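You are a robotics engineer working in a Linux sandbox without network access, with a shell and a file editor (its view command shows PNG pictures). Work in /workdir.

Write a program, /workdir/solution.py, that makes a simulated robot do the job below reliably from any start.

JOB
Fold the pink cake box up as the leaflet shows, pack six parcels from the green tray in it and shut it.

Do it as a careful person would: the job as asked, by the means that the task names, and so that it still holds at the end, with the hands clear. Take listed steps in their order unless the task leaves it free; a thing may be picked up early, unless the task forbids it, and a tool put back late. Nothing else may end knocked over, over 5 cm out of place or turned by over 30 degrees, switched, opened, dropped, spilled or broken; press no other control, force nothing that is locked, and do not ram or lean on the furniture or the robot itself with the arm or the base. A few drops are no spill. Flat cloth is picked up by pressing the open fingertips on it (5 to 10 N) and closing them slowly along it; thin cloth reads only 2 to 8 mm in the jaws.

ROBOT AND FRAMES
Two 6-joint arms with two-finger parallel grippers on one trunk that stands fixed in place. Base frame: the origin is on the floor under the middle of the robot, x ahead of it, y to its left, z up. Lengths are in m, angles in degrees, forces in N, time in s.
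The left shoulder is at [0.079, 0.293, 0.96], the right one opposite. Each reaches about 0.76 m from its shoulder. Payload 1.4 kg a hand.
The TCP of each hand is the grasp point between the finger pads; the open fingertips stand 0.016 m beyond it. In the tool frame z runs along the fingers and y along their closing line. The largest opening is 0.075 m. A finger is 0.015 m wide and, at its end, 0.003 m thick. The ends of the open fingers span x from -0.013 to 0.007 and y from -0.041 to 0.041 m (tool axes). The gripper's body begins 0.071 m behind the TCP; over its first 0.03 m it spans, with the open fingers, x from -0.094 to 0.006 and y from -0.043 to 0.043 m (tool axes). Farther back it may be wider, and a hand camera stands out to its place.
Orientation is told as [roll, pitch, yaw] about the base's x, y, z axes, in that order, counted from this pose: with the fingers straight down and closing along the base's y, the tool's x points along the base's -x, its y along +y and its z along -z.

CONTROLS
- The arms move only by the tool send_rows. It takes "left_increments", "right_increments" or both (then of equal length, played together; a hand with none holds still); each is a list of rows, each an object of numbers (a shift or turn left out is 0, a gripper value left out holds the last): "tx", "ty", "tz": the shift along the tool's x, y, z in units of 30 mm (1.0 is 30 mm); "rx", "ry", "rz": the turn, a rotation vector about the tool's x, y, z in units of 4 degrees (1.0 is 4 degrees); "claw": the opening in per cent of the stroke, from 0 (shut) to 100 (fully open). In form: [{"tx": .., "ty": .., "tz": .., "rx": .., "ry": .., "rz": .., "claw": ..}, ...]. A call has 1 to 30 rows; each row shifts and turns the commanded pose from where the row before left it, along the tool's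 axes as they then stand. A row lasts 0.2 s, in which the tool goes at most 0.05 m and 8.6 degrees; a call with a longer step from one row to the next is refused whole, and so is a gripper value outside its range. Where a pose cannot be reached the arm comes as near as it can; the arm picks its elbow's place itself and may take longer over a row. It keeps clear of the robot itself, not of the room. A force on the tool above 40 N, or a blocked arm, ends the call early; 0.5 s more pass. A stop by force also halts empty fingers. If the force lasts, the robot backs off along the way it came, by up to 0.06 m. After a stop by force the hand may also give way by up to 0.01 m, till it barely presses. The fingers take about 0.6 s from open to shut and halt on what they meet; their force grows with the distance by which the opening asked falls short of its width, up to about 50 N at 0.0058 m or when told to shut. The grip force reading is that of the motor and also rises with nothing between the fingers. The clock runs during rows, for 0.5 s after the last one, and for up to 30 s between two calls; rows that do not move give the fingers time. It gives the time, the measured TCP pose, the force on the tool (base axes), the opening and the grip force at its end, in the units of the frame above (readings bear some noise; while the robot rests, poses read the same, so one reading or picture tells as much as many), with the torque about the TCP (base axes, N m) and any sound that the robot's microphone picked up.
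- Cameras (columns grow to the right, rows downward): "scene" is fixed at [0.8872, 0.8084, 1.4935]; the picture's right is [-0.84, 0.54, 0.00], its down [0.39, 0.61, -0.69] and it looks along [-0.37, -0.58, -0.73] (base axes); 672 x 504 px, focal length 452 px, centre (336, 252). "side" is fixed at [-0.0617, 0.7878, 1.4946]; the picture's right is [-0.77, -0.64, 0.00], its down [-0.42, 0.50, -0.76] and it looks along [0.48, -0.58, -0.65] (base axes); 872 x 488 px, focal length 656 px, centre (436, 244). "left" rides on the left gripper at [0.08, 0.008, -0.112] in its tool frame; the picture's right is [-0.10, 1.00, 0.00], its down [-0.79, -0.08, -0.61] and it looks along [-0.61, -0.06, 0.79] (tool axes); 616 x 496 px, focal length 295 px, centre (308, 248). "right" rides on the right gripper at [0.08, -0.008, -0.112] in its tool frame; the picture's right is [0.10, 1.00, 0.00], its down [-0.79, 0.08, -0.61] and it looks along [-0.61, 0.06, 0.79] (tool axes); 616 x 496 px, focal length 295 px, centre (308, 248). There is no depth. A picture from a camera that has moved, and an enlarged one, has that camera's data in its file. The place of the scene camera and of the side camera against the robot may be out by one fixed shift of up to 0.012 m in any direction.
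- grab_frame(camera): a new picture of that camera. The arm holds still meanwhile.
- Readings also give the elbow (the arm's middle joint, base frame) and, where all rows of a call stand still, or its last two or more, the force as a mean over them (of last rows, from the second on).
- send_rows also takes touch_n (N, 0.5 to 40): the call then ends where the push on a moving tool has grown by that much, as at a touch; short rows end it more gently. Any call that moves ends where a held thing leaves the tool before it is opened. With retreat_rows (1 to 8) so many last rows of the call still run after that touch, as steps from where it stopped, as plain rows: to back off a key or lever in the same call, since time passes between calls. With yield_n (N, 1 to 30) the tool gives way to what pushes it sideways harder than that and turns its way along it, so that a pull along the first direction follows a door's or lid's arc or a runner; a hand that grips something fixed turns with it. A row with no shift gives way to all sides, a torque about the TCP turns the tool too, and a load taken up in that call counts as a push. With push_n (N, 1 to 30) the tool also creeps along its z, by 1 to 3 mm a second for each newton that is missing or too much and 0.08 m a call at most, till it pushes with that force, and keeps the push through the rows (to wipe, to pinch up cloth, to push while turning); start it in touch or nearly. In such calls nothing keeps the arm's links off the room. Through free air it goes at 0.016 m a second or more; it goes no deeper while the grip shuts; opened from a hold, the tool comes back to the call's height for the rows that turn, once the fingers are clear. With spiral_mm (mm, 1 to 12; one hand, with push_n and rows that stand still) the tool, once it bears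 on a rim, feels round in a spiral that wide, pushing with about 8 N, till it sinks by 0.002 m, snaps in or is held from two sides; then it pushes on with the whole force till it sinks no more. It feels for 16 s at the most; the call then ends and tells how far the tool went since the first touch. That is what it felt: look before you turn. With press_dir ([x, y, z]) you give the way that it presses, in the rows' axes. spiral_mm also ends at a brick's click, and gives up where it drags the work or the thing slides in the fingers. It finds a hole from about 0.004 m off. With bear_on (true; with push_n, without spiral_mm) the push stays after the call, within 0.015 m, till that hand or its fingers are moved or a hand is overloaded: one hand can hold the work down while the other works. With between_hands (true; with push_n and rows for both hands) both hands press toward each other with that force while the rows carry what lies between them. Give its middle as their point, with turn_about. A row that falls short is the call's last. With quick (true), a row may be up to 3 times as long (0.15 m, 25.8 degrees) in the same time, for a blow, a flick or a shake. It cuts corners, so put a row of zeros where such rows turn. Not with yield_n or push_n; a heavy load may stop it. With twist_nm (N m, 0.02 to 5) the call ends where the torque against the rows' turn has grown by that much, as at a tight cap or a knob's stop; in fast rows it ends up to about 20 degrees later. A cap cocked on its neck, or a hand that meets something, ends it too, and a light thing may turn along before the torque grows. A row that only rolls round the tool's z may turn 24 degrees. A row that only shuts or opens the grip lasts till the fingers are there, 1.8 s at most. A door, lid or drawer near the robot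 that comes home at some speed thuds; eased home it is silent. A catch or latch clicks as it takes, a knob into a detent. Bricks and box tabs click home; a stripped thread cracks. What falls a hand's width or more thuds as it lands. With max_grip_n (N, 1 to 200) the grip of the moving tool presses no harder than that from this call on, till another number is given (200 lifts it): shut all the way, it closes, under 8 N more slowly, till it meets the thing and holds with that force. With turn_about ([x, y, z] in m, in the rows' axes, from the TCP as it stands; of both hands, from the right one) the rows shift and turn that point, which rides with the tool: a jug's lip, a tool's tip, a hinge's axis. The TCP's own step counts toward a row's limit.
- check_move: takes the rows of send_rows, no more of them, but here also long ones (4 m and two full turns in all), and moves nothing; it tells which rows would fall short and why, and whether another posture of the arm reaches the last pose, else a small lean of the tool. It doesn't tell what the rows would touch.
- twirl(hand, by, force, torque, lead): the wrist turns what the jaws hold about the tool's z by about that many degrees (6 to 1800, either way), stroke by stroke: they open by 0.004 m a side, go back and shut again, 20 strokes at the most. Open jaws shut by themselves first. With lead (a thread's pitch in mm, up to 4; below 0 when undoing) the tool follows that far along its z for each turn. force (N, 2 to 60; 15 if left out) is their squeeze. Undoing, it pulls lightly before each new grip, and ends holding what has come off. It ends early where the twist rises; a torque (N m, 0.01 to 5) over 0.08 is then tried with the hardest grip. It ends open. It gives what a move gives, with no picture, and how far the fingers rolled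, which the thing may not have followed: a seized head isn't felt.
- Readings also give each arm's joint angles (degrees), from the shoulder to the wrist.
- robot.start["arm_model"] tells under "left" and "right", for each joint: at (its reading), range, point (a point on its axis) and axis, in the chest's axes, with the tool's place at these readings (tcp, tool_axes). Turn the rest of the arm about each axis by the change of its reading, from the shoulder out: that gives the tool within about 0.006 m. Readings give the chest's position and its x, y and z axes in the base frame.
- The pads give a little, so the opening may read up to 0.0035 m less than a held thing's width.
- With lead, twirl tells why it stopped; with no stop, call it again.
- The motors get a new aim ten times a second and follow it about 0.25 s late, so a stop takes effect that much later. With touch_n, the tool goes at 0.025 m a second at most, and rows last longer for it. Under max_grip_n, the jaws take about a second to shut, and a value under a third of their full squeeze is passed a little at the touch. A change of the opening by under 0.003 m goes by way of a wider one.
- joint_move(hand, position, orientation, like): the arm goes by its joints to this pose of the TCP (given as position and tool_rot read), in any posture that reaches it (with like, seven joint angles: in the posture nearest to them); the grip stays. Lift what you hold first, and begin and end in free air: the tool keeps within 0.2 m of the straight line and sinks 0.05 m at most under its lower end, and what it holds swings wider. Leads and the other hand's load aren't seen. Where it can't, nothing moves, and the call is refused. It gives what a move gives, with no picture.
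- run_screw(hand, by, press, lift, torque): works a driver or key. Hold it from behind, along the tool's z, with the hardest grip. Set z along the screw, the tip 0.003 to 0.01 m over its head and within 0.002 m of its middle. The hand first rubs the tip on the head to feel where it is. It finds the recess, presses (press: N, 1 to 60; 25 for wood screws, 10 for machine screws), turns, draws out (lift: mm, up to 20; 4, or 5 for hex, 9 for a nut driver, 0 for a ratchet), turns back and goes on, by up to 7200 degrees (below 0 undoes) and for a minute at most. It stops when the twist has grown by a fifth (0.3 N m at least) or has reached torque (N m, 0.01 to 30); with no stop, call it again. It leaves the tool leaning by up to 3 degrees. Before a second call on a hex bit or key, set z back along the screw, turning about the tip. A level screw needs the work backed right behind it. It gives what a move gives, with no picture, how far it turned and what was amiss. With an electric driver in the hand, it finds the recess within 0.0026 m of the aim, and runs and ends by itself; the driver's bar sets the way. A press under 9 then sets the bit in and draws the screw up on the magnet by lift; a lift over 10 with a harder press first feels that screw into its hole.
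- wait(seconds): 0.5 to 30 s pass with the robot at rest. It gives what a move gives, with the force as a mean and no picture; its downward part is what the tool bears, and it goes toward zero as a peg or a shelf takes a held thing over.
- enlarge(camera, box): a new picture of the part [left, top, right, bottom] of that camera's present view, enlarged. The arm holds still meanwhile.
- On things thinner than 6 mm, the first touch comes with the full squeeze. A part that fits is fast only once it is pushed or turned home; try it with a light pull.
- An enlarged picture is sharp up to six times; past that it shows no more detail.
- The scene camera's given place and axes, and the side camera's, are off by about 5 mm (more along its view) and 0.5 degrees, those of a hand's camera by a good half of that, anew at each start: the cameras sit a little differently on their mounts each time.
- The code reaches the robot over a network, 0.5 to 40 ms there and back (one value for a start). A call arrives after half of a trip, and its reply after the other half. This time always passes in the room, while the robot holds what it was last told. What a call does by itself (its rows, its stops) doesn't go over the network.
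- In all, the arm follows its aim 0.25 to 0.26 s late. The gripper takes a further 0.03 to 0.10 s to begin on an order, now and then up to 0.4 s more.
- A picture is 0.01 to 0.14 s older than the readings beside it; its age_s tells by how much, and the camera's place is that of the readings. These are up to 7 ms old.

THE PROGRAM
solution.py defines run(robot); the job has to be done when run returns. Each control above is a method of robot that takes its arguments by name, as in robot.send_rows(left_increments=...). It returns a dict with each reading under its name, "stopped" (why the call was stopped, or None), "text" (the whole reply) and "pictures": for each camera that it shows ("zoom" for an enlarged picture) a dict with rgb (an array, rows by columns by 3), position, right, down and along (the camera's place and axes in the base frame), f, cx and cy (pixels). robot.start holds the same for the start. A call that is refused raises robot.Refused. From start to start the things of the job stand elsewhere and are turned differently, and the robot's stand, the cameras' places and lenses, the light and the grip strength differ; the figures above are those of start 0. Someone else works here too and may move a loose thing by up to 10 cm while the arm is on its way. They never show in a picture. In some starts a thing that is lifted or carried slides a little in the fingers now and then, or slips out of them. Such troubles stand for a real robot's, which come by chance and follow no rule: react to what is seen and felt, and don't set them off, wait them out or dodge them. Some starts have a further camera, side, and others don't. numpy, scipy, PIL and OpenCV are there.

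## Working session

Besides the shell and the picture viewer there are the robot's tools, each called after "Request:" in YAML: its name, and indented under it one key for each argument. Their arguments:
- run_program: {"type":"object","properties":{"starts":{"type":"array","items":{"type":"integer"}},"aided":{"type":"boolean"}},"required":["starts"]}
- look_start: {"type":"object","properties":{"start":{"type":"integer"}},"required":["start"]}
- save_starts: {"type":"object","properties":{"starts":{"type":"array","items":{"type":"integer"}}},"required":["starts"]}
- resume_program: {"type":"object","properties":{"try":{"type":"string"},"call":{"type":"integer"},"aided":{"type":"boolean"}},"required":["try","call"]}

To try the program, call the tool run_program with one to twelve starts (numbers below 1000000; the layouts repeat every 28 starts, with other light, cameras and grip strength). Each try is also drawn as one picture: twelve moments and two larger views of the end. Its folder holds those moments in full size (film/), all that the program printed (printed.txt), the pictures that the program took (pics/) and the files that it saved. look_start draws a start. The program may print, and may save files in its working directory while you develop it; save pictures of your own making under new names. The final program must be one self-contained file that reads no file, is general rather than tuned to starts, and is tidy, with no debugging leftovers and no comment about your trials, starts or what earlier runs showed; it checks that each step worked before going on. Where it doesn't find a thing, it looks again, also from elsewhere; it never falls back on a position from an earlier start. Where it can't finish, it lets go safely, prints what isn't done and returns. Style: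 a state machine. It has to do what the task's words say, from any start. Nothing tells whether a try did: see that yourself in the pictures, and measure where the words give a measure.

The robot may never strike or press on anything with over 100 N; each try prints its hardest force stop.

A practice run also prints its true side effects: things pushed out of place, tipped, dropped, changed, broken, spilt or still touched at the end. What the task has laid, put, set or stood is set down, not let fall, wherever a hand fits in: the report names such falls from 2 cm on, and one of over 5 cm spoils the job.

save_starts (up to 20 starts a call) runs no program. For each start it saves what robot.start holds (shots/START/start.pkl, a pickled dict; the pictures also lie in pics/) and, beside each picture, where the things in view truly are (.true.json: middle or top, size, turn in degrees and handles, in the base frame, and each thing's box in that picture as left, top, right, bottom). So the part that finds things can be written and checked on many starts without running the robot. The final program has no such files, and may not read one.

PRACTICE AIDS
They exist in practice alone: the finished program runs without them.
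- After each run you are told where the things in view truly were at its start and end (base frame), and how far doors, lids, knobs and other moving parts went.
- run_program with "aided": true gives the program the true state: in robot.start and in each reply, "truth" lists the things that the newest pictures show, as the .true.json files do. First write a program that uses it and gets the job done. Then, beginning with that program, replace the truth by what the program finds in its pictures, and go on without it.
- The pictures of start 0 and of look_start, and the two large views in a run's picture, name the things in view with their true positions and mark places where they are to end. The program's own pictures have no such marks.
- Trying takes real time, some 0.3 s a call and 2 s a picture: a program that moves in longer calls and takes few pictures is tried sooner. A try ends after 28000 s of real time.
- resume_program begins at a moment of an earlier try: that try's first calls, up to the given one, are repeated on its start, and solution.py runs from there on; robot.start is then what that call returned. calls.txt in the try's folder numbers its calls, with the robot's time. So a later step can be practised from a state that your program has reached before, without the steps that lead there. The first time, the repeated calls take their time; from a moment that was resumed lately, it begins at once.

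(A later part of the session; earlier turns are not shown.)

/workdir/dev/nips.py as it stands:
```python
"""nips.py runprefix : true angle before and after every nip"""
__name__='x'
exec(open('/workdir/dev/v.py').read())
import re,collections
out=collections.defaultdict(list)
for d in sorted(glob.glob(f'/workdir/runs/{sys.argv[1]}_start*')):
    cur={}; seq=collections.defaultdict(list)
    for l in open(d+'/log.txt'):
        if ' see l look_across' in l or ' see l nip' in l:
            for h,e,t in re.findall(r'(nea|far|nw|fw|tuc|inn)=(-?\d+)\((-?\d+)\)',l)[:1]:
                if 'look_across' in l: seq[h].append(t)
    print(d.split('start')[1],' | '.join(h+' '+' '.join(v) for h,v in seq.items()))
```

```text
truly, at the start (base frame, m): pink cake box middle [0.481, 0.121, 0.721], turned 20.0 degrees; parcel middle [0.572, -0.372, 0.733], turned 170.0 degrees; pink cake box inside top [0.48, 0.122, 0.723], turned 20.0 degrees; parcel middle [0.588, -0.296, 0.733], turned 166.0 degrees; parcel middle [0.604, -0.22, 0.733], turned 171.0 degrees; parcel middle [0.496, -0.276, 0.733], turned 173.0 degrees; parcel middle [0.512, -0.2, 0.733], turned 164.0 degrees; parcel middle [0.48, -0.353, 0.733], turned 165.0 degrees; pink cake box left side middle [0.369, 0.08, 0.721], turned to 0.0 degrees (shut 90.0, open 0.0); pink cake box left back ear middle [0.331, 0.184, 0.721], turned to 0.0 degrees (shut 90.0, open 0.0); pink cake box left front ear middle [0.408, -0.026, 0.721], turned to -0.0 degrees (shut 90.0, open 0.0); pink cake box left lid wing middle [0.303, 0.291, 0.721], turned to 0.0 degrees (shut 90.0, open 0.0); pink cake box back wall middle [0.443, 0.225, 0.721], turned to -0.0 degrees (shut 90.0, open 0.0); pink cake box front wall middle [0.519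, 0.016, 0.721], turned to -0.0 degrees (shut 90.0, open 0.0); pink cake box wall top middle [0.529, -0.01, 0.721], turned to -0.0 degrees (shut 90.0, open 0.0); pink cake box inner wall middle [0.538, -0.036, 0.721], turned to -0.0 degrees (shut 90.0, open 0.0)
truly, at the end (base frame, m): pink cake box middle [0.403, 0.216, 0.721], turned -7.0 degrees; parcel middle [0.459, 0.25, 0.732], turned -98.0 degrees; pink cake box inside top [0.404, 0.217, 0.723], turned -7.0 degrees; parcel middle [0.357, 0.264, 0.732], turned -98.0 degrees; parcel middle [0.408, 0.26, 0.732], turned -97.0 degrees; parcel middle [0.451, 0.178, 0.732], turned 83.0 degrees; parcel middle [0.349, 0.192, 0.732], turned 83.0 degrees; parcel middle [0.402, 0.184, 0.732], turned 83.0 degrees; pink cake box left back ear middle [0.347, 0.307, 0.746], turned to 89.4 degrees (shut 90.0, open 0.0); pink cake box back wall middle [0.414, 0.303, 0.746], turned to 87.6 degrees (shut 90.0, open 0.0); pink cake box left lid wing middle [0.316, 0.231, 0.749], turned to 93.5 degrees (shut 90.0, open 0.0); pink cake box left side middle [0.31, 0.227, 0.746], turned to 89.7 degrees (shut 90.0, open 0.0); pink cake box lid middle [0.404, 0.223, 0.768], turned to 94.1 degrees (shut 90.0, open 0.0); pink cake box right back ear middle [0.48, 0.29, 0.746], turned to 89.4 degrees (shut 90.0, open 0.0); pink cake box left front ear middle [0.328, 0.141, 0.746], turned to 89.6 degrees (shut 90.0, open 0.0); pink cake box right lid wing middle [0.49, 0.209, 0.749], turned to 100.3 degrees (shut 90.0, open 0.0)
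truly, parts that move: pink cake box left side turns from 90 (shut) to 0 (open) degrees: 0 at the start, 0 to 146.9 on the way, 89.7 at the end; pink cake box left back ear turns from 90 (shut) to 0 (open) degrees: 0 at the start, -25 to 155.8 on the way, 89.4 at the end; pink cake box left front ear turns from 90 (shut) to 0 (open) degrees: -0 at the start, -24.7 to 156.2 on the way, 89.6 at the end; pink cake box left lid wing turns from 90 (shut) to 0 (open) degrees: 0 at the start, 0 to 158.3 on the way, 93.5 at the end; pink cake box back wall turns from 90 (shut) to 0 (open) degrees: -0 at the start, -0.2 to 90.5 on the way, 87.6 at the end; pink cake box front wall turns from 90 (shut) to 0 (open) degrees: -0 at the start, -1.8 to 90.6 on the way, 89.4 at the end; pink cake box wall top turns from 90 (shut) to 0 (open) degrees: -0 at the start, -0.3 to 98 on the way, 85.6 at the end; pink cake box inner wall turns from 90 (shut) to 0 (open) degrees: -0 at the start, -0.5 to 110.7 on the way, 93.5 at the end
827 END done t=1393 {'take': 1}

start 67: the program ran to its end; ended at 1309 s after 771 calls; force stops 0; side effects: none; picture: runs/074_start67/film.png
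truly, at the start (base frame, m): pink cake box middle [0.465, 0.177, 0.721], turned 7.0 degrees; parcel middle [0.49, -0.144, 0.733], turned -178.0 degrees; pink cake box inside top [0.465, 0.179, 0.723], turned 7.0 degrees; parcel middle [0.396, -0.142, 0.733], turned 175.0 degrees; parcel middle [0.487, -0.3, 0.733], turned -179.0 degrees; parcel middle [0.395, -0.22, 0.733], turned -176.0 degrees; parcel middle [0.393, -0.298, 0.733], turned 176.0 degrees; parcel middle [0.489, -0.222, 0.733], turned 177.0 degrees; pink cake box left side middle [0.346, 0.163, 0.721], turned to 0.0 degrees (shut 90.0, open 0.0); pink cake box left front ear middle [0.36, 0.051, 0.721], turned to -0.0 degrees (shut 90.0, open 0.0); green tray middle [0.442, -0.221, 0.726], turned 179.0 degrees; pink cake box front wall middle [0.478, 0.066, 0.721], turned to -0.0 degrees (shut 90.0, open 0.0); pink cake box left back ear middle [0.334, 0.273, 0.721], turned to 0.0 degrees (shut 90.0, open 0.0); pink cake box wall top middle [0.481, 0.039, 0.721], turned to -0.0 degrees (shut 90.0, open 0.0); pink cake box inner wall middle [0.484, 0.011, 0.721], turned to -0.0 degrees (shut 90.0, open 0.0); pink cake box back wall middle [0.452, 0.287, 0.721], turned to -0.0 degrees (shut 90.0, open 0.0)
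truly, at the end (base frame, m): pink cake box middle [0.426, 0.213, 0.721], turned -8.0 degrees; parcel middle [0.49, 0.246, 0.732], turned -98.0 degrees; pink cake box inside top [0.427, 0.215, 0.723], turned -8.0 degrees; parcel middle [0.382, 0.258, 0.732], turned -98.0 degrees; parcel middle [0.433, 0.253, 0.732], turned -98.0 degrees; parcel middle [0.474, 0.177, 0.732], turned 82.0 degrees; parcel middle [0.37, 0.194, 0.732], turned 82.0 degrees; parcel middle [0.424, 0.184, 0.732], turned 82.0 degrees; pink cake box lid middle [0.427, 0.22, 0.768], turned to 93.9 degrees (shut 90.0, open 0.0); pink cake box left lid wing middle [0.338, 0.231, 0.749], turned to 91.4 degrees (shut 90.0, open 0.0); pink cake box wall top middle [0.414, 0.131, 0.771], turned to 83.2 degrees (shut 90.0, open 0.0); pink cake box left side middle [0.333, 0.227, 0.746], turned to 89.5 degrees (shut 90.0, open 0.0); pink cake box left front ear middle [0.35, 0.14, 0.746], turned to 89.6 degrees (shut 90.0, open 0.0); pink cake box lid flap middle [0.416, 0.139, 0.746], turned to 85.8 degrees (shut 90.0, open 0.0); pink cake box inner wall middle [0.415, 0.135, 0.747], turned to 95.9 degrees (shut 90.0, open 0.0); pink cake box left back ear middle [0.372, 0.306, 0.746], turned to 89.5 degrees (shut 90.0, open 0.0)
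truly, parts that move: pink cake box left side turns from 90 (shut) to 0 (open) degrees: 0 at the start, 0 to 136.2 on the way, 89.5 at the end; pink cake box left front ear turns from 90 (shut) to 0 (open) degrees: -0 at the start, -2.3 to 156 on the way, 89.6 at the end; pink cake box front wall turns from 90 (shut) to 0 (open) degrees: -0 at the start, -0.8 to 90.8 on the way, 89.5 at the end; pink cake box left back ear turns from 90 (shut) to 0 (open) degrees: 0 at the start, -2.4 to 156.1 on the way, 89.5 at the end; pink cake box wall top turns from 90 (shut) to 0 (open) degrees: -0 at the start, -0.3 to 98.3 on the way, 83.2 at the end; pink cake box inner wall turns from 90 (shut) to 0 (open) degrees: -0 at the start, -0.1 to 110.1 on the way, 95.9 at the end; pink cake box back wall turns from 90 (shut) to 0 (open) degrees: -0 at the start, -0.2 to 90.5 on the way, 87.5 at the end; pink cake box lid turns from 90 (shut) to 0 (open) degrees: 0 at the start, 0 to 93.9 on the way, 93.9 at the end
771 END recover t=1308 {'lid_flaps': 1, 'put': 2, 'shut': 1}

start 68: the program ran to its end; ended at 1304 s after 765 calls; force stops 0; side effects: none; picture: runs/074_start68/film.png
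truly, at the start (base frame, m): pink cake box middle [0.479, 0.197, 0.721], turned 22.0 degrees; parcel middle [0.505, -0.123, 0.733], turned -45.0 degrees; pink cake box inside top [0.479, 0.199, 0.723], turned 22.0 degrees; parcel middle [0.391, -0.23, 0.733], turned -44.0 degrees; parcel middle [0.455, -0.299, 0.733], turned -51.0 degrees; parcel middle [0.448, -0.177, 0.733], turned -49.0 degrees; parcel middle [0.569, -0.192, 0.733], turned -50.0 degrees; parcel middle [0.512, -0.245, 0.733], turned -42.0 degrees; pink cake box left side middle [0.369, 0.154, 0.721], turned to 0.0 degrees (shut 90.0, open 0.0); pink cake box left front ear middle [0.41, 0.049, 0.721], turned to -0.0 degrees (shut 90.0, open 0.0); pink cake box left back ear middle [0.328, 0.257, 0.721], turned to 0.0 degrees (shut 90.0, open 0.0); pink cake box front wall middle [0.52, 0.094, 0.721], turned to -0.0 degrees (shut 90.0, open 0.0); pink cake box wall top middle [0.531, 0.068, 0.721], turned to -0.0 degrees (shut 90.0, open 0.0); green tray middle [0.48, -0.211, 0.726], turned -47.0 degrees; pink cake box inner wall middle [0.541, 0.042, 0.721], turned to -0.0 degrees (shut 90.0, open 0.0); pink cake box back wall middle [0.439, 0.301, 0.721], turned to -0.0 degrees (shut 90.0, open 0.0)
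truly, at the end (base frame, m): pink cake box middle [0.404, 0.232, 0.721], turned -9.0 degrees; parcel middle [0.463, 0.265, 0.732], turned 81.0 degrees; pink cake box inside top [0.404, 0.233, 0.723], turned -9.0 degrees; parcel middle [0.41, 0.272, 0.732], turned 80.0 degrees; parcel middle [0.449, 0.194, 0.732], turned -99.0 degrees; pink cake box left back ear middle [0.351, 0.325, 0.746], turned to 89.5 degrees (shut 90.0, open 0.0); pink cake box back wall middle [0.418, 0.318, 0.746], turned to 87.6 degrees (shut 90.0, open 0.0); pink cake box left lid wing middle [0.317, 0.25, 0.748], turned to 94.0 degrees (shut 90.0, open 0.0); pink cake box left side middle [0.31, 0.247, 0.746], turned to 89.6 degrees (shut 90.0, open 0.0); pink cake box lid middle [0.405, 0.239, 0.768], turned to 94.5 degrees (shut 90.0, open 0.0); pink cake box right back ear middle [0.483, 0.303, 0.746], turned to 89.5 degrees (shut 90.0, open 0.0); pink cake box left front ear middle [0.326, 0.16, 0.746], turned to 89.6 degrees (shut 90.0, open 0.0); pink cake box wall top middle [0.391, 0.149, 0.771], turned to 88.1 degrees (shut 90.0, open 0.0); pink cake box right lid wing middle [0.492, 0.222, 0.748], turned to 94.0 degrees (shut 90.0, open 0.0); pink cake box lid flap middle [0.392, 0.157, 0.744], turned to 85.2 degrees (shut 90.0, open 0.0); pink cake box inner wall middle [0.391, 0.153, 0.747], turned to 91.0 degrees (shut 90.0, open 0.0)
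truly, parts that move: pink cake box left side turns from 90 (shut) to 0 (open) degrees: 0 at the start, 0 to 145.6 on the way, 89.6 at the end; pink cake box left front ear turns from 90 (shut) to 0 (open) degrees: -0 at the start, -21.4 to 156.3 on the way, 89.6 at the end; pink cake box left back ear turns from 90 (shut) to 0 (open) degrees: 0 at the start, -21.7 to 155.8 on the way, 89.5 at the end; pink cake box front wall turns from 90 (shut) to 0 (open) degrees: -0 at the start, -2.8 to 90.6 on the way, 89.4 at the end; pink cake box wall top turns from 90 (shut) to 0 (open) degrees: -0 at the start, -0.3 to 97.1 on the way, 88.1 at the end; pink cake box inner wall turns from 90 (shut) to 0 (open) degrees: -0 at the start, -0 to 110.1 on the way, 91 at the end; pink cake box back wall turns from 90 (shut) to 0 (open) degrees: -0 at the start, -0.5 to 90.5 on the way, 87.6 at the end; pink cake box left lid wing turns from 90 (shut) to 0 (open) degrees: 0 at the start, 0 to 159.1 on the way, 94 at the end
765 END done t=1304 {'shut': 1}

start 77: the program ran to its end; ended at 1437 s after 836 calls; force stops 0; side effects: none; picture: runs/074_start77/film.png
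truly, at the start (base frame, m): pink cake box middle [0.451, 0.208, 0.721], turned -28.0 degrees; parcel middle [0.474, -0.108, 0.733], turned 85.0 degrees; pink cake box inside top [0.452, 0.21, 0.723], turned -28.0 degrees; parcel middle [0.551, -0.121, 0.733], turned 76.0 degrees; parcel middle [0.459, -0.2, 0.733], turned 78.0 degrees; parcel middle [0.397, -0.095, 0.733], turned 77.0 degrees; parcel middle [0.536, -0.213, 0.733], turned 83.0 degrees; parcel middle [0.382, -0.187, 0.733], turned 82.0 degrees; pink cake box left front ear middle [0.293, 0.166, 0.721], turned to -0.0 degrees (shut 90.0, open 0.0); pink cake box wall top middle [0.385, 0.086, 0.721], turned to -0.0 degrees (shut 90.0, open 0.0); pink cake box front wall middle [0.399, 0.11, 0.721], turned to -0.0 degrees (shut 90.0, open 0.0); pink cake box inner wall middle [0.372, 0.062, 0.721], turned to -0.0 degrees (shut 90.0, open 0.0); pink cake box left side middle [0.346, 0.265, 0.721], turned to 0.0 degrees (shut 90.0, open 0.0); pink cake box right front ear middle [0.503, 0.053, 0.721], turned to -0.0 degrees (shut 90.0, open 0.0); pink cake box left back ear middle [0.399, 0.362, 0.721], turned to 0.0 degrees (shut 90.0, open 0.0); pink cake box right side middle [0.556, 0.152, 0.721], turned to 0.0 degrees (shut 90.0, open 0.0)
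truly, at the end (base frame, m): pink cake box middle [0.4, 0.212, 0.721], turned -10.0 degrees; parcel middle [0.459, 0.246, 0.732], turned 80.0 degrees; pink cake box inside top [0.4, 0.214, 0.723], turned -10.0 degrees; parcel middle [0.359, 0.262, 0.732], turned 79.0 degrees; parcel middle [0.408, 0.255, 0.732], turned 79.0 degrees; parcel middle [0.444, 0.172, 0.732], turned -100.0 degrees; parcel middle [0.393, 0.182, 0.732], turned -102.0 degrees; pink cake box left back ear middle [0.348, 0.306, 0.746], turned to 89.4 degrees (shut 90.0, open 0.0); pink cake box back wall middle [0.415, 0.298, 0.746], turned to 87.5 degrees (shut 90.0, open 0.0); pink cake box left lid wing middle [0.313, 0.232, 0.749], turned to 94.5 degrees (shut 90.0, open 0.0); pink cake box left side middle [0.306, 0.229, 0.746], turned to 89.6 degrees (shut 90.0, open 0.0); pink cake box lid middle [0.401, 0.219, 0.768], turned to 94.1 degrees (shut 90.0, open 0.0); pink cake box right back ear middle [0.48, 0.282, 0.746], turned to 89.4 degrees (shut 90.0, open 0.0); pink cake box left front ear middle [0.32, 0.141, 0.746], turned to 89.6 degrees (shut 90.0, open 0.0); pink cake box wall top middle [0.385, 0.13, 0.771], turned to 84.1 degrees (shut 90.0, open 0.0); pink cake box right lid wing middle [0.488, 0.2, 0.749], turned to 93.1 degrees (shut 90.0, open 0.0)
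truly, parts that move: pink cake box left front ear turns from 90 (shut) to 0 (open) degrees: -0 at the start, -20.7 to 155.6 on the way, 89.6 at the end; pink cake box wall top turns from 90 (shut) to 0 (open) degrees: -0 at the start, -0.3 to 97.6 on the way, 84.1 at the end; pink cake box front wall turns from 90 (shut) to 0 (open) degrees: -0 at the start, -2.3 to 90.5 on the way, 89.4 at the end; pink cake box inner wall turns from 90 (shut) to 0 (open) degrees: -0 at the start, -0 to 109.7 on the way, 95.1 at the end; pink cake box left side turns from 90 (shut) to 0 (open) degrees: 0 at the start, 0 to 145.3 on the way, 89.6 at the end; pink cake box right front ear turns from 90 (shut) to 0 (open) degrees: -0 at the start, -46.5 to 156.3 on the way, 89.6 at the end; pink cake box left back ear turns from 90 (shut) to 0 (open) degrees: 0 at the start, -21 to 155.7 on the way, 89.4 at the end; pink cake box right side turns from 90 (shut) to 0 (open) degrees: 0 at the start, 0 to 153.6 on the way, 89.7 at the end
836 END done t=1437 {'take': 1}

start 79: the program ran to its end; ended at 1376 s after 817 calls; force stops 0; side effects: none; picture: runs/074_start79/film.png
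truly, at the start (base frame, m): pink cake box middle [0.549, 0.25, 0.721], turned 37.0 degrees; parcel middle [0.625, -0.144, 0.733], turned -82.0 degrees; pink cake box inside top [0.548, 0.251, 0.723], turned 37.0 degrees; parcel middle [0.697, -0.045, 0.733], turned -85.0 degrees; parcel middle [0.619, -0.05, 0.733], turned -89.0 degrees; parcel middle [0.541, -0.055, 0.733], turned -84.0 degrees; parcel middle [0.547, -0.149, 0.733], turned -91.0 degrees; parcel middle [0.703, -0.139, 0.733], turned -90.0 degrees; pink cake box left side middle [0.454, 0.178, 0.721], turned to 0.0 degrees (shut 90.0, open 0.0); pink cake box left back ear middle [0.387, 0.267, 0.721], turned to 0.0 degrees (shut 90.0, open 0.0); pink cake box left front ear middle [0.522, 0.089, 0.721], turned to -0.0 degrees (shut 90.0, open 0.0); green tray middle [0.622, -0.097, 0.726], turned -87.0 degrees; pink cake box left lid wing middle [0.329, 0.36, 0.721], turned to 0.0 degrees (shut 90.0, open 0.0); pink cake box back wall middle [0.482, 0.339, 0.721], turned to -0.0 degrees (shut 90.0, open 0.0); pink cake box front wall middle [0.616, 0.161, 0.721], turned to -0.0 degrees (shut 90.0, open 0.0); pink cake box lid middle [0.418, 0.424, 0.721], turned to -0.0 degrees (shut 90.0, open 0.0)
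truly, at the end (base frame, m): pink cake box middle [0.448, 0.236, 0.721], turned -17.0 degrees; parcel middle [0.512, 0.259, 0.732], turned -107.0 degrees; pink cake box inside top [0.448, 0.238, 0.723], turned -17.0 degrees; parcel middle [0.409, 0.288, 0.732], turned -108.0 degrees; parcel middle [0.459, 0.274, 0.732], turned -108.0 degrees; parcel middle [0.488, 0.195, 0.732], turned 73.0 degrees; parcel middle [0.389, 0.224, 0.732], turned 73.0 degrees; parcel middle [0.699, -0.045, 0.733], turned -85.0 degrees; pink cake box left side middle [0.357, 0.264, 0.746], turned to 89.6 degrees (shut 90.0, open 0.0); pink cake box wall top middle [0.423, 0.156, 0.771], turned to 84.8 degrees (shut 90.0, open 0.0); pink cake box left front ear middle [0.36, 0.176, 0.746], turned to 89.6 degrees (shut 90.0, open 0.0); pink cake box inner wall middle [0.424, 0.16, 0.747], turned to 94.3 degrees (shut 90.0, open 0.0); pink cake box front wall middle [0.422, 0.153, 0.746], turned to 89.4 degrees (shut 90.0, open 0.0); pink cake box left back ear middle [0.409, 0.336, 0.746], turned to 89.3 degrees (shut 90.0, open 0.0); pink cake box right front ear middle [0.485, 0.137, 0.747], turned to 89.6 degrees (shut 90.0, open 0.0); pink cake box back wall middle [0.479, 0.336, 0.738], turned to 41.0 degrees (shut 90.0, open 0.0)
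truly, parts that move: pink cake box left side turns from 90 (shut) to 0 (open) degrees: 0 at the start, 0 to 149.6 on the way, 89.6 at the end; pink cake box left back ear turns from 90 (shut) to 0 (open) degrees: 0 at the start, -33.3 to 156.2 on the way, 89.3 at the end; pink cake box left front ear turns from 90 (shut) to 0 (open) degrees: -0 at the start, -32.8 to 155.7 on the way, 89.6 at the end; pink cake box left lid wing turns from 90 (shut) to 0 (open) degrees: 0 at the start, 0 to 159.4 on the way, 94.9 at the end; pink cake box back wall turns from 90 (shut) to 0 (open) degrees: -0 at the start, -1 to 41.1 on the way, 41 at the end; pink cake box front wall turns from 90 (shut) to 0 (open) degrees: -0 at the start, -1 to 90.5 on the way, 89.4 at the end; pink cake box lid turns from 90 (shut) to 0 (open) degrees: -0 at the start, -0 to 12.5 on the way, 2.5 at the end; pink cake box wall top turns from 90 (shut) to 0 (open) degrees: -0 at the start, -0.3 to 98.4 on the way, 84.8 at the end
817 END recover t=1376 {'ears': 1, 'lid_flaps': 1, 'put': 1, 'take': 1}

start 82: the program ran to its end; ended at 1460 s after 864 calls; force stops 2, the hardest at 40 N; side effects: cake box front is still touched; picture: runs/074_start82/film.png
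truly, at the start (base frame, m): pink cake box middle [0.505, 0.315, 0.721], turned -27.0 degrees; parcel middle [0.527, -0.012, 0.733], turned 173.0 degrees; pink cake box inside top [0.506, 0.317, 0.723], turned -27.0 degrees; parcel middle [0.502, -0.165, 0.733], turned 172.0 degrees; parcel middle [0.435, 0.004, 0.733], turned 166.0 degrees; parcel middle [0.409, -0.15, 0.733], turned 167.0 degrees; parcel middle [0.515, -0.089, 0.733], turned 168.0 degrees; parcel middle [0.422, -0.073, 0.733], turned 175.0 degrees; pink cake box inner wall middle [0.431, 0.166, 0.721], turned to -0.0 degrees (shut 90.0, open 0.0); pink cake box left front ear middle [0.349, 0.268, 0.721], turned to -0.0 degrees (shut 90.0, open 0.0); pink cake box wall top middle [0.443, 0.191, 0.721], turned to -0.0 degrees (shut 90.0, open 0.0); pink cake box front wall middle [0.456, 0.216, 0.721], turned to -0.0 degrees (shut 90.0, open 0.0); pink cake box left side middle [0.399, 0.368, 0.721], turned to 0.0 degrees (shut 90.0, open 0.0); pink cake box right front ear middle [0.561, 0.161, 0.721], turned to -0.0 degrees (shut 90.0, open 0.0); green tray middle [0.468, -0.081, 0.726], turned 170.0 degrees; pink cake box right side middle [0.612, 0.262, 0.721], turned to 0.0 degrees (shut 90.0, open 0.0)
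truly, at the end (base frame, m): pink cake box middle [0.42, 0.209, 0.721], turned -9.0 degrees; parcel middle [0.478, 0.24, 0.732], turned 82.0 degrees; pink cake box inside top [0.42, 0.21, 0.723], turned -9.0 degrees; parcel middle [0.373, 0.255, 0.732], turned 79.0 degrees; parcel middle [0.426, 0.256, 0.732], turned -100.0 degrees; parcel middle [0.467, 0.165, 0.732], turned 81.0 degrees; parcel middle [0.363, 0.18, 0.732], turned 81.0 degrees; parcel middle [0.417, 0.174, 0.732], turned 81.0 degrees; pink cake box front wall middle [0.406, 0.123, 0.746], turned to 89.4 degrees (shut 90.0, open 0.0); pink cake box wall top middle [0.407, 0.126, 0.77], turned to 90.6 degrees (shut 90.0, open 0.0); pink cake box inner wall middle [0.407, 0.13, 0.746], turned to 88.6 degrees (shut 90.0, open 0.0); pink cake box right front ear middle [0.471, 0.116, 0.746], turned to 89.6 degrees (shut 90.0, open 0.0); pink cake box left front ear middle [0.342, 0.136, 0.746], turned to 89.6 degrees (shut 90.0, open 0.0); pink cake box lid flap middle [0.428, 0.261, 0.928], turned to 37.6 degrees (shut 90.0, open 0.0); pink cake box right side middle [0.513, 0.194, 0.746], turned to 90.6 degrees (shut 90.0, open 0.0); pink cake box left side middle [0.326, 0.223, 0.746], turned to 89.7 degrees (shut 90.0, open 0.0)
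truly, parts that move: pink cake box inner wall turns from 90 (shut) to 0 (open) degrees: -0 at the start, -0 to 107.8 on the way, 88.6 at the end; pink cake box left front ear turns from 90 (shut) to 0 (open) degrees: -0 at the start, -17.4 to 155.7 on the way, 89.6 at the end; pink cake box wall top turns from 90 (shut) to 0 (open) degrees: -0 at the start, -0.3 to 98.4 on the way, 90.6 at the end; pink cake box front wall turns from 90 (shut) to 0 (open) degrees: -0 at the start, -1.2 to 90.6 on the way, 89.4 at the end; pink cake box left side turns from 90 (shut) to 0 (open) degrees: 0 at the start, 0 to 144 on the way, 89.7 at the end; pink cake box right front ear turns from 90 (shut) to 0 (open) degrees: -0 at the start, -37.2 to 156.1 on the way, 89.6 at the end; pink cake box right side turns from 90 (shut) to 0 (open) degrees: 0 at the start, 0 to 151 on the way, 90.6 at the end; pink cake box back wall turns from 90 (shut) to 0 (open) degrees: -0 at the start, -0.4 to 90.6 on the way, 64.3 at the end
864 END recover t=1460 {'lid_flaps': 1, 'take': 1, 'shut': 2}
```

```bash
cd /workdir; for d in runs/074_start*; do echo "== $d"; grep "!!\|OUT OF\|END\|STOP\|REFUSED\|CRASH" $d/log.txt | grep -v "left the tool" | cut -c1-130; done; timeout 100 python3 dev/nips.py 074
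```

```text
== runs/074_start56
191 !! Trying to fold the side walls: the far wall is lower than it seemed
216 OUT OF REACH travel<pin<crease_wall<raise_side<far_si
845 STOP press_lid<shut_lid<shut stopped in row 5 (left hand): the force on the tool passed its limit a
856 !! Trying to shut the lid: the lid does not stay down
893 END done t=1512
== runs/074_start57
510 !! Trying to pack the parcels: a parcel is not where it was
758 END done t=1310
== runs/074_start58
799 END done t=1343
== runs/074_start62
422 !! Trying to fold the lid's flaps: the box has moved
565 !! Trying to pack the parcels: a parcel is not where it was
828 !! Trying to shut the lid: the lid does not stay down
841 !! Trying to shut the lid: the lid does not stay down
841 END recover t=1414
== runs/074_start63
122 STOP nip<raise_side<far_side stopped in row 4 (left hand): the force on the tool passed its limit a
142 STOP nip<raise_side<far_side stopped in row 2 (left hand): the force on the tool passed its limit a
722 STOP both<tuck_in<shut_lid<shut stopped in row 4 (left hand): the force on the tool passed its limit a
734 !! Trying to shut the lid: the lid does not stay down
747 !! Trying to shut the lid: a wing is caught on a side wall
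762 !! Trying to shut the lid: a wing is caught on a side wall
777 !! Trying to shut the lid: a wing is caught on a side wall
777 END recover t=1346
== runs/074_start64
104 STOP nip<raise_side<far_side stopped in row 21 (left hand): the force on the tool passed its limit 
346 !! Trying to fold the lid's flaps: the left hand cannot reach [0.45 0.49 0.74]
368 !! Trying to fold the lid's flaps: the left hand cannot reach [0.61 0.41 0.75]
432 !! Trying to fold the lid's flaps: the box has moved
601 !! Trying to pack the parcels: a parcel was missed or slipped
601 END recover t=1026
== runs/074_start65
47 STOP nip<raise_side<near_side stopped in row 21 (left hand): the force on the tool passed its limit 
653 !! Trying to pack the parcels: a parcel is not where it was
827 END done t=1393
== runs/074_start67
321 !! Trying to fold the lid's flaps: the box has moved
684 !! Trying to pack the parcels: the box has moved
711 !! Trying to pack the parcels: the box has moved
771 !! Trying to shut the lid: the lid does not stay down
771 END recover t=1308
== runs/074_start68
751 !! Trying to shut the lid: the lid does not stay down
765 END done t=1304
== runs/074_start77
590 !! Trying to pack the parcels: a parcel was missed or slipped
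836 END done t=1437
== runs/074_start79
246 !! Trying to fold the ears in: the jaws have missed the near back ear
432 !! Trying to fold the lid's flaps: the box has moved
786 !! Trying to pack the parcels: the box has moved
817 !! Trying to pack the parcels: no parcel can be taken
817 END recover t=1376
== runs/074_start82
136 STOP nip<raise_side<far_side stopped in row 19 (left hand): the force on the tool passed its limit 
175 STOP nip<raise_side<far_side stopped in row 3 (left hand): the force on the tool passed its limit a
202 OUT OF REACH travel<park<crease_wall<raise_side<far_s
495 !! Trying to fold the lid's flaps: the box has moved
632 !! Trying to pack the parcels: a parcel was missed or slipped
851 !! Trying to shut the lid: the lid does not stay down
864 !! Trying to shut the lid: a wing is caught on a side wall
864 END recover t=1460
56 nea 0 6 10 19 30 59 84 | far 17 29 64 87 | nw 3 28 53 90 96 | fw 5 31 87 94 | tuc 26 39 63
57 nea 22 26 42 86 | far 17 37 87 | nw 28 66 88 96 | fw 26 86 96 | tuc 28 40
58 nea 5 24 39 86 | far 15 31 76 89 | nw 6 31 84 92 | fw 0 5 25 72 94 | tuc 26 42 64
62 nea 21 29 36 86 | far 21 40 86 | nw 10 34 77 93 | fw 1 22 37 92 | tuc 27 38 58
63 nea 16 30 70 87 | far 13 23 26 60 87 | nw 6 29 71 93 | fw 0 17 72 95 | tuc 25 43
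64 nea 21 33 82 | far 15 46 87 | nw 4 30 62 | fw 1 25 68 94 | tuc 24 37 62
65 nea 18 40 86 | far 10 24 35 78 89 | nw 5 31 79 94 | fw 13 56 94 101 | tuc 26 36 63
67 nea 22 34 80 89 89 | far 18 36 86 | nw 25 | fw 24 73 93 | tuc 26 38 62
68 nea 22 42 85 | far 18 43 86 | nw 14 44 89 95 | fw 26 72 95 | tuc 27 32 51
77 nea 20 31 62 85 | far 16 33 77 89 | nw 15 38 83 89 95 | fw 25 68 94 | tuc 26 40 63
79 nea 20 37 76 88 | far 13 31 78 88 | nw 0 1 0 26 36 82 89 95 | fw 0 0 1 18 61 94 | tuc 24 36 63
82 nea 19 37 84 | far 13 14 20 34 76 88 | nw 5 24 56 90 94 | fw 8 17 31 92 | tuc 21 31 58
```

```bash
cd /workdir && for s in 56 57 58 62 65 67 68 77 63 82; do echo "== $s"; sed -n '/STATE shut/,$p' runs/074_start$s/log.txt | grep -v "STATE recover" | cut -c1-140 | head -14; done
```

```text
== 56
826 STATE shut t=1379 [414 223 -11] nea=89 far=89 rim=81 inn=98 fro=90 nfe=90 ffe=90 nbe=89
830   see r tuck_in 0.83,0.82/170  d [ 0 -3  0] e [-9  0  1]
845 STOP press_lid<shut_lid<shut stopped in row 5 (left hand): the force on the tool passed its limit a
852   see l find_box 0.31,0.60,0.60/237 BAD d [0 0 0] e [-19   5   0] rim=82(90) inn=96(89) bac=62 lid=38(46) tuc=85(59)
855   see l find_box 0.56,0.68,0.68/257  d [ 9 -3  0] e [-10   2   0] bac=53(50) lid=41(46) tuc=84(59)
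856   see s find_box 0.83/218  d [ 1 -1  0] e [-9  1  0] bac=50(50) lid=45(46) tuc=82(59)
856 !! Trying to shut the lid: the lid does not stay down
860   see l find_box 0.53,0.55,0.55/193 BAD d [0 0 0] e [-9  1  0] rim=81(90) bac=50 lid=45(46) tuc=82(59)
864   see l find_box 0.71,0.71,0.71/195  d [0 0 0] e [-10   1   1] bac=54(50) lid=40(46) tuc=86(59)
865   see s find_box 0.81/214  d [0 0 0] e [-9  2  1] bac=51(50) lid=46(46) tuc=82(59)
865 STATE shut t=1453 [423 213 -10] nea=89 nw=95 fw=93 bac=50 nbe=89 fbe=89 lid=46 tuc=59
869   see r tuck_in 0.64,0.57/147  d [ 0 -1  0] e [-10   1   1] rim=80(90) inn=96(89) bac=54 lid=41(46) tuc=85(59)
891   see l find_box 0.89/212  d [3 6 1] e [-7  1  0] rim=80(90) inn=96(89) bac=88 lid=93(95) tuc=86(85)
892   see s find_box 0.96/228  d [-1  0  0] e [-9  0  0] rim=79(90) inn=96(89) bac=87 lid=94(95) tuc=86(85)
== 57
730 STATE shut t=1247 [403 220  -9] nea=90 nw=96 fw=96 bac=41 nbe=89 tuc=65
735   see r tuck_in 0.98/160  d [-1  0  0] e [5 1 0]
756   see l find_box 0.76,0.76,0.76/218  d [1 4 0] e [ 5  1 -1] bac=88(88) lid=89(94) tuc=86(86)
757   see s find_box 0.88/246  d [ 0 -2  0] e [ 6 -1 -1] bac=88(88) lid=90(94) tuc=86(86)
757 STATE leave t=1306 [402 218  -9] nw=96 fw=95 rim=80 inn=99 bac=88 nbe=89 lid=94 tuc=86
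758 END done t=1310
== 58
772 STATE shut t=1281 [403 221  -8] nea=90 far=89 rim=83 inn=96 fro=90 nfe=90 ffe=90 nbe=89
776   see r tuck_in 0.77,0.77/168  d [-2  0 -1] e [-3  7  0]
797   see l find_box 0.75,0.74,0.74/204  d [2 4 0] e [-2  7  1] bac=87 lid=91(95) tuc=86(85)
798   see s find_box 0.91/244  d [-1 -2  0] e [-3  5  1] bac=87 lid=92(95) tuc=86(85)
798 STATE leave t=1337 [401 219  -8] nea=90 nw=91 rim=83 inn=96 fro=90 nfe=90 lid=95 tuc=85
799 END done t=1343
== 62
802 STATE shut t=1326 [406 227  -9] nea=90 far=89 rim=85 inn=94 fro=89 nfe=90 ffe=90 nbe=89
806   see r tuck_in 0.70,0.70/145  d [2 0 0] e [ 2  0 -1]
827   see l find_box 0.38,0.83,0.83/197  d [-3  7  1] e [-2  2  0] bac=89(88) lid=87(94) tuc=86
828   see s find_box 0.80/289  d [ 0 -2  0] e [-2  0  0] bac=88(88) lid=88(94) tuc=86
828 !! Trying to shut the lid: the lid does not stay down
831   see l find_box 0.75,0.75,0.75/205  d [1 0 0] e [-2  0  0] bac=88 lid=88(94) tuc=86(86)
832   see s find_box 0.79/290  d [-1  0  0] e [-2  0  0] bac=88 lid=88(94) tuc=87(86)
832 STATE shut t=1387 [405 228  -9] nea=90 nw=92 rim=85 inn=94 nfe=90 nbe=90 lid=94 tuc=86
840   see l find_box 0.78,0.67,0.67/209  d [1 0 0] e [-1  0  0] bac=87(88) lid=90(94) tuc=86
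841   see s find_box 0.80/292  d [-1  0  0] e [-2  0  0] bac=87(88) lid=88(94) tuc=86
841 !! Trying to shut the lid: the lid does not stay down
841 END recover t=1414
== 65
800 STATE shut t=1334 [398 220  -7] far=89 rim=86 inn=94 fro=89 bac=41 ffe=90 nbe=89 fbe=90
804   see r tuck_in 0.95/174  d [-1  0  0] e [-5  5  0]
825   see l find_box 0.87/211  d [1 4 0] e [-5  4  1] bac=88 lid=90(94) tuc=86(86)
826   see s find_box 0.83/264  d [ 0 -1  0] e [-5  3  0] bac=88 lid=90(94) tuc=86(86)
826 STATE leave t=1388 [398 219  -7] nea=90 nw=94 rim=86 inn=94 fro=89 nfe=90 lid=94 tuc=86
827 END done t=1393
== 67
745 STATE shut t=1251 [413 219  -8] nea=89 far=89 rim=83 inn=96 fro=89 nfe=90 ffe=90 nbe=89
749   see r tuck_in 0.77,0.74/154  d [ 0  1 -1] e [-14   4  -1]
770   see l find_box 0.71,0.59,0.57/230  d [0 1 0] e [-13   4  -1] bac=88 lid=92(94) tuc=86(86) nea=81(90)
771   see s find_box 0.82/238  d [ 0 -2  0] e [-14   2   0] bac=89 lid=86(94) tuc=87(86) nea=81(90)
771 !! Trying to shut the lid: the lid does not stay down
771 END recover t=1308
== 68
725 STATE shut t=1214 [396 232  -9] nea=89 far=89 rim=88 inn=91 fro=89 nfe=90 ffe=90 nbe=89
729   see r tuck_in 0.78,0.77/163  d [ 2 -2  0] e [-6 -1  0]
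750   see l find_box 0.82,0.79,0.79/180  d [-2  4  0] e [-8 -2  0] bac=88 lid=93(94) tuc=86(85)
751   see s find_box 0.79/286  d [-1  0  0] e [-10  -2   0] rim=82(88) bac=88 lid=85(94) tuc=86(85)
751 !! Trying to shut the lid: the lid does not stay down
754   see l find_box 0.63,0.64,0.64/181  d [1 2 0] e [-9  0  0] rim=81(88) bac=88 lid=85(94) tuc=86(85)
755   see s find_box 0.78/283  d [-1 -2  0] e [-10  -2   0] rim=80(88) bac=87 lid=85(94) tuc=86(85)
755 STATE shut t=1273 [394 230  -9] nea=90 nw=94 rim=88 inn=91 fro=89 nfe=90 lid=94 tuc=85
763   see l find_box 0.75,0.78,0.78/193  d [ 0 -1  0] e [-10  -3   0] rim=80(88) bac=87 lid=89(94) tuc=86(85)
764   see s find_box 0.81/248  d [0 1 0] e [-10  -2   0] rim=79(88) bac=88 lid=89(94) tuc=86(85)
764 STATE leave t=1298 [394 230  -9] nea=90 nw=94 rim=88 inn=91 fro=89 nfe=90 lid=94 tuc=85
765 END done t=1304
== 77
809 STATE shut t=1377 [401 216 -10] nea=90 far=90 rim=84 inn=95 fro=89 nfe=90 ffe=90 nbe=89
813   see r tuck_in 0.45,0.45/152  d [ 1 -2  0] e [2 0 0] lid=28(3)
834   see l find_box 0.83,0.81,0.81/223  d [ 0  2 -1] e [1 0 0] bac=87(88) lid=93(94) tuc=86(86)
835   see s find_box 0.95/240  d [-1  0  0] e [-1  0  0] bac=87(88) lid=94(94) tuc=86(86)
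835 STATE leave t=1433 [399 212 -10] far=90 nw=94 fw=93 rim=84 bac=88 fbe=89 lid=94 tuc=86
836 END done t=1437
== 63
704 STATE shut t=1190 [412 212 -11] nw=93 rim=86 inn=93 fro=89 ffe=90 nbe=89 tuc=65
709   see r tuck_in 0.81,0.81/156  d [-3 -1 -1] e [ 0 -3 -1]
722 STOP both<tuck_in<shut_lid<shut stopped in row 4 (left hand): the force on the tool passed its limit a
733   see l find_box 0.68,0.76,0.74/190  d [4 6 0] e [ 0 -1  0] bac=53 lid=53(54) tuc=85(24)
734   see s find_box 0.76/299  d [ 2 -1  0] e [ 3 -2  0] bac=53 lid=56(54) tuc=52(24)
734 !! Trying to shut the lid: the lid does not stay down
737   see l find_box 0.60,0.60,0.60/186  d [-1 -1  0] e [ 2 -3  0] bac=53 lid=55(54) tuc=51(24)
738   see s find_box 0.80/282  d [1 0 0] e [ 3 -2  0] bac=52 lid=56(54) tuc=50(24)
738 STATE shut t=1256 [415 213 -11] nea=90 nw=92 fw=94 rim=86 inn=93 nfe=90 lid=54 tuc=24
742   see r tuck_in 0.66,0.66/154  d [0 0 0] e [ 2 -3  0] bac=52 lid=56(54) tuc=50(24)
747 !! Trying to shut the lid: a wing is caught on a side wall
753   see l find_box 0.69,0.62,0.68/171  d [ 2  6 -2] e [ 1 -2  0] bac=55 lid=47(53) tuc=53(24)
754   see s find_box 0.85/284  d [1 0 0] e [ 2 -2  0] rim=80(86) bac=51 lid=53(53) tuc=50(24)
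754 STATE shut t=1290 [416 214 -13] nea=90 nw=91 fw=95 rim=86 inn=93 nfe=90 lid=53 tuc=24
== 82
824 STATE shut t=1375 [411 216  -8] nw=93 rim=90 fro=89 ffe=90 nbe=89 tuc=66
829   see r tuck_in 0.87/211  d [-2  0  0] e [-8  3  1] rim=80(90) inn=96(89)
850   see l find_box 0.71,0.56,0.79/192  d [3 5 0] e [-7  2  0] rim=80(91) inn=96(88) bac=46 lid=60(54) tuc=48(38)
851   see s find_box 0.76/227  d [ 0 -1  0] e [-7  2  0] rim=79(91) inn=96(88) bac=56 lid=50(54) tuc=52(38)
851 !! Trying to shut the lid: the lid does not stay down
854   see l find_box 0.72,0.80,0.82/182  d [1 4 1] e [-6  6  0] rim=79(91) inn=96(88) bac=54 lid=52(54) tuc=48(38)
855   see s find_box 0.58/229  d [-1  0  0] e [-7  6  0] rim=79(91) inn=96(88) bac=54 lid=56(54) tuc=52(38)
855 STATE shut t=1437 [411 221  -8] nea=90 nw=93 fw=91 rim=91 inn=88 nfe=90 lid=54 tuc=38
859   see r tuck_in 0.70,0.68/139  d [-2 -2  0] e [-8  4  0] rim=79(91) inn=96(88) bac=53 lid=56(54) tuc=51(38)
864 !! Trying to shut the lid: a wing is caught on a side wall
864 END recover t=1460
```

```bash
cd /workdir && python3 dev/v.py 074_start63 706 731 bac,lid,tuc | cut -c1-190; python3 dev/v.py 074_start82 822 847 bac,lid,tuc | cut -c1-190
```

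```text
706 travel l13 [-1 287 168] F[1 1 1] w0.0/38 box[-3 2 -1 1] bac=41 lid=-0 tuc=65 
707 travel r18 [2 -116 58] F[-0 -1 1] w0.0/36 box[-3 2 -1 1] lid=-0 tuc=65 
710 tuck_in r6 [1 -90 32] F[-3 -3 3] w0.0/36 box[-0 3 -1 1] tuc=65 
711 settle r2 [0 -93 30] F[-0 0 1] w0.0/36 box[-0 3 -1 1] lid=-0 tuc=65 
712 tuck_in l17 [-0 60 185] F[4 3 2] w0.0/38 box[-0 6 -1 1] lid=14 tuc=65 
713 tuck_in l9 [-1 23 99] F[-0 0 3] w0.0/38 box[-0 6 -1 1] lid=57 tuc=65 
714 tuck_in r5 [3 -114 134] F[0 -0 -1] w0.0/36 box[-0 6 -1 1] bac=90 lid=57 tuc=65 
715 tuck_in l3 [-1 26 84] F[-0 1 3] w0.0/39 box[-0 7 -1 1] bac=90 lid=66 tuc=65 
716 both l5 [-1 26 84] F[-0 -0 3] w0.0/39 r5 [-2 -88 109] F[-1 -2 2] w0.0/36 box[-0 7 -1 1] bac=90 lid=66 tuc=65 
717 both l3 [-1 25 81] F[-2 0 2] w0.0/38 r3 [-1 -81 99] F[-2 -3 1] w0.0/36 box[-0 7 -1 1] bac=90 lid=67 tuc=65 
718 both l3 [-2 28 80] F[-0 1 3] w0.0/39 r3 [-1 -68 97] F[0 -4 2] w0.0/35 box[-0 7 -1 1] bac=86 lid=72 tuc=76 
719 both l2 [-3 28 80] F[2 2 3] w0.0/39 r2 [-1 -66 96] F[-2 -7 3] w0.0/35 box[-0 7 -1 1] bac=85 lid=74 tuc=80 
720 both l3 [-5 25 73] F[-0 2 3] w0.0/39 r3 [-1 -69 80] F[-0 -3 1] w0.0/35 box[-1 9 -1 1] bac=86 lid=79 tuc=80 
721 both l3 [-6 24 70] F[-8 7 22] w0.0/38 r3 [-1 -67 75] F[0 -16 14] w0.0/36 box[-1 9 -1 1] bac=86 lid=80 tuc=80 
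722 both l4 [-2 25 71] F[-5 5 13] w0.4/2 r4 [-0 -68 77] F[0 -2 1] w0.0/36 box[-0 10 -1 1] bac=86 lid=80 tuc=80 row 4 
723 tuck_in r4 [3 -143 89] F[3 2 -1] w0.0/35 box[-0 10 -1 1] bac=88 lid=81 tuc=66 
724 press_lid l5 [-5 21 54] F[-8 6 27] w0.0/0 box[-0 10 -1 1] bac=91 lid=88 tuc=5 
725 press_lid l3 [-6 21 53] F[-7 7 28] w0.0/0 box[1 10 -1 1] bac=91 lid=88 tuc=4 
726 press_lid l [-4 20 54] F[-7 6 26] w0.0/0 box[2 8 -1 0] bac=91 lid=88 tuc=4 
727 press_lid l8 [4 20 180] F[1 -0 -2] w0.0/0 box[2 8 -1 0] lid=58 tuc=23 
729 travel r16 [-2 -639 192] F[2 -0 -0] w0.0/36 box[2 8 -1 0] bac=69 lid=58 tuc=23 
731 travel l13 [5 28 245] F[-2 1 -2] w0.0/0 box[2 8 -1 0] lid=54 tuc=24 
822 travel r1 [34 -218 220] F[1 3 -0] w0.0/44 box[6 -2 -0 -1] lid=0 tuc=66 
825 travel r25 [-37 -649 190] F[3 -2 0] w0.0/44 box[6 -2 -0 -1] bac=41 lid=0 tuc=66 
826 travel l12 [-1 286 168] F[-2 -2 1] w0.0/43 box[6 -2 -0 -1] bac=41 lid=0 tuc=66 
827 travel r18 [2 -117 58] F[-2 -1 1] w0.0/43 box[6 -2 -0 -1] lid=0 tuc=66 
830 tuck_in r6 [-0 -91 32] F[-3 -4 4] w0.0/43 box[8 -2 -0 -1] tuc=66 
831 tuck_in l17 [-2 61 183] F[3 3 1] w0.0/42 box[8 2 -0 -1] lid=12 tuc=66 
832 tuck_in l9 [-2 25 98] F[-0 0 3] w0.0/42 box[8 2 -0 -1] lid=56 tuc=66 
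833 tuck_in r5 [4 -111 134] F[1 1 -1] w0.0/43 box[8 2 -0 -1] bac=90 lid=56 tuc=66 
834 tuck_in l3 [-2 27 84] F[-1 0 4] w0.0/43 box[8 2 -0 -1] bac=90 lid=64 tuc=66 
835 both l5 [-2 27 83] F[-1 -0 4] w0.0/43 r5 [-1 -85 110] F[-1 -2 2] w0.0/44 box[8 2 -0 -1] bac=90 lid=64 tuc=66 
836 both l3 [-2 27 81] F[-2 -1 1] w0.0/43 r3 [-0 -78 101] F[-2 -4 1] w0.0/43 box[8 2 -0 -1] bac=90 lid=66 tuc=66 
837 both l3 [-2 28 79] F[-3 1 2] w0.0/43 r3 [-1 -68 96] F[-2 -6 2] w0.0/44 box[8 2 -0 -1] bac=86 lid=72 tuc=77 
838 both l2 [-3 30 79] F[1 2 3] w0.0/43 r2 [-0 -64 96] F[-3 -8 2] w0.0/44 box[8 3 -0 -1] bac=85 lid=73 tuc=83 
839 both l3 [-4 27 72] F[-1 2 4] w0.0/42 r3 [0 -67 80] F[-0 -1 2] w0.0/43 box[8 5 -0 0] bac=86 lid=78 tuc=84 
840 both l3 [-5 26 69] F[-4 7 20] w0.0/43 r3 [-0 -66 74] F[-0 -13 12] w0.0/44 box[8 6 -0 0] bac=86 lid=80 tuc=83 
841 both l4 [-6 25 65] F[-7 11 30] w0.0/42 r4 [0 -67 74] F[-0 -13 13] w0.0/44 box[8 6 -0 0] bac=86 lid=80 tuc=83 
842 tuck_in r4 [5 -142 90] F[3 2 -1] w0.0/43 box[8 6 -0 0] bac=90 lid=84 tuc=53 
843 press_lid l5 [-5 20 55] F[-3 5 17] w0.0/43 box[8 6 -0 0] bac=91 lid=87 tuc=22 
844 press_lid l3 [-5 21 54] F[-5 3 18] w0.0/42 box[8 6 -0 0] bac=90 lid=88 tuc=13 
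845 press_lid l [-4 20 54] F[-4 3 16] w0.0/42 box[9 5 -0 0] bac=91 lid=88 tuc=7 
846 press_lid l8 [7 21 183] F[1 2 -1] w0.0/42 box[9 5 -0 0] lid=58 tuc=26 
847 travel r16 [-31 -642 189] F[2 -1 1] w0.0/43 box[9 5 -0 0] bac=67 lid=58 tuc=26 
```

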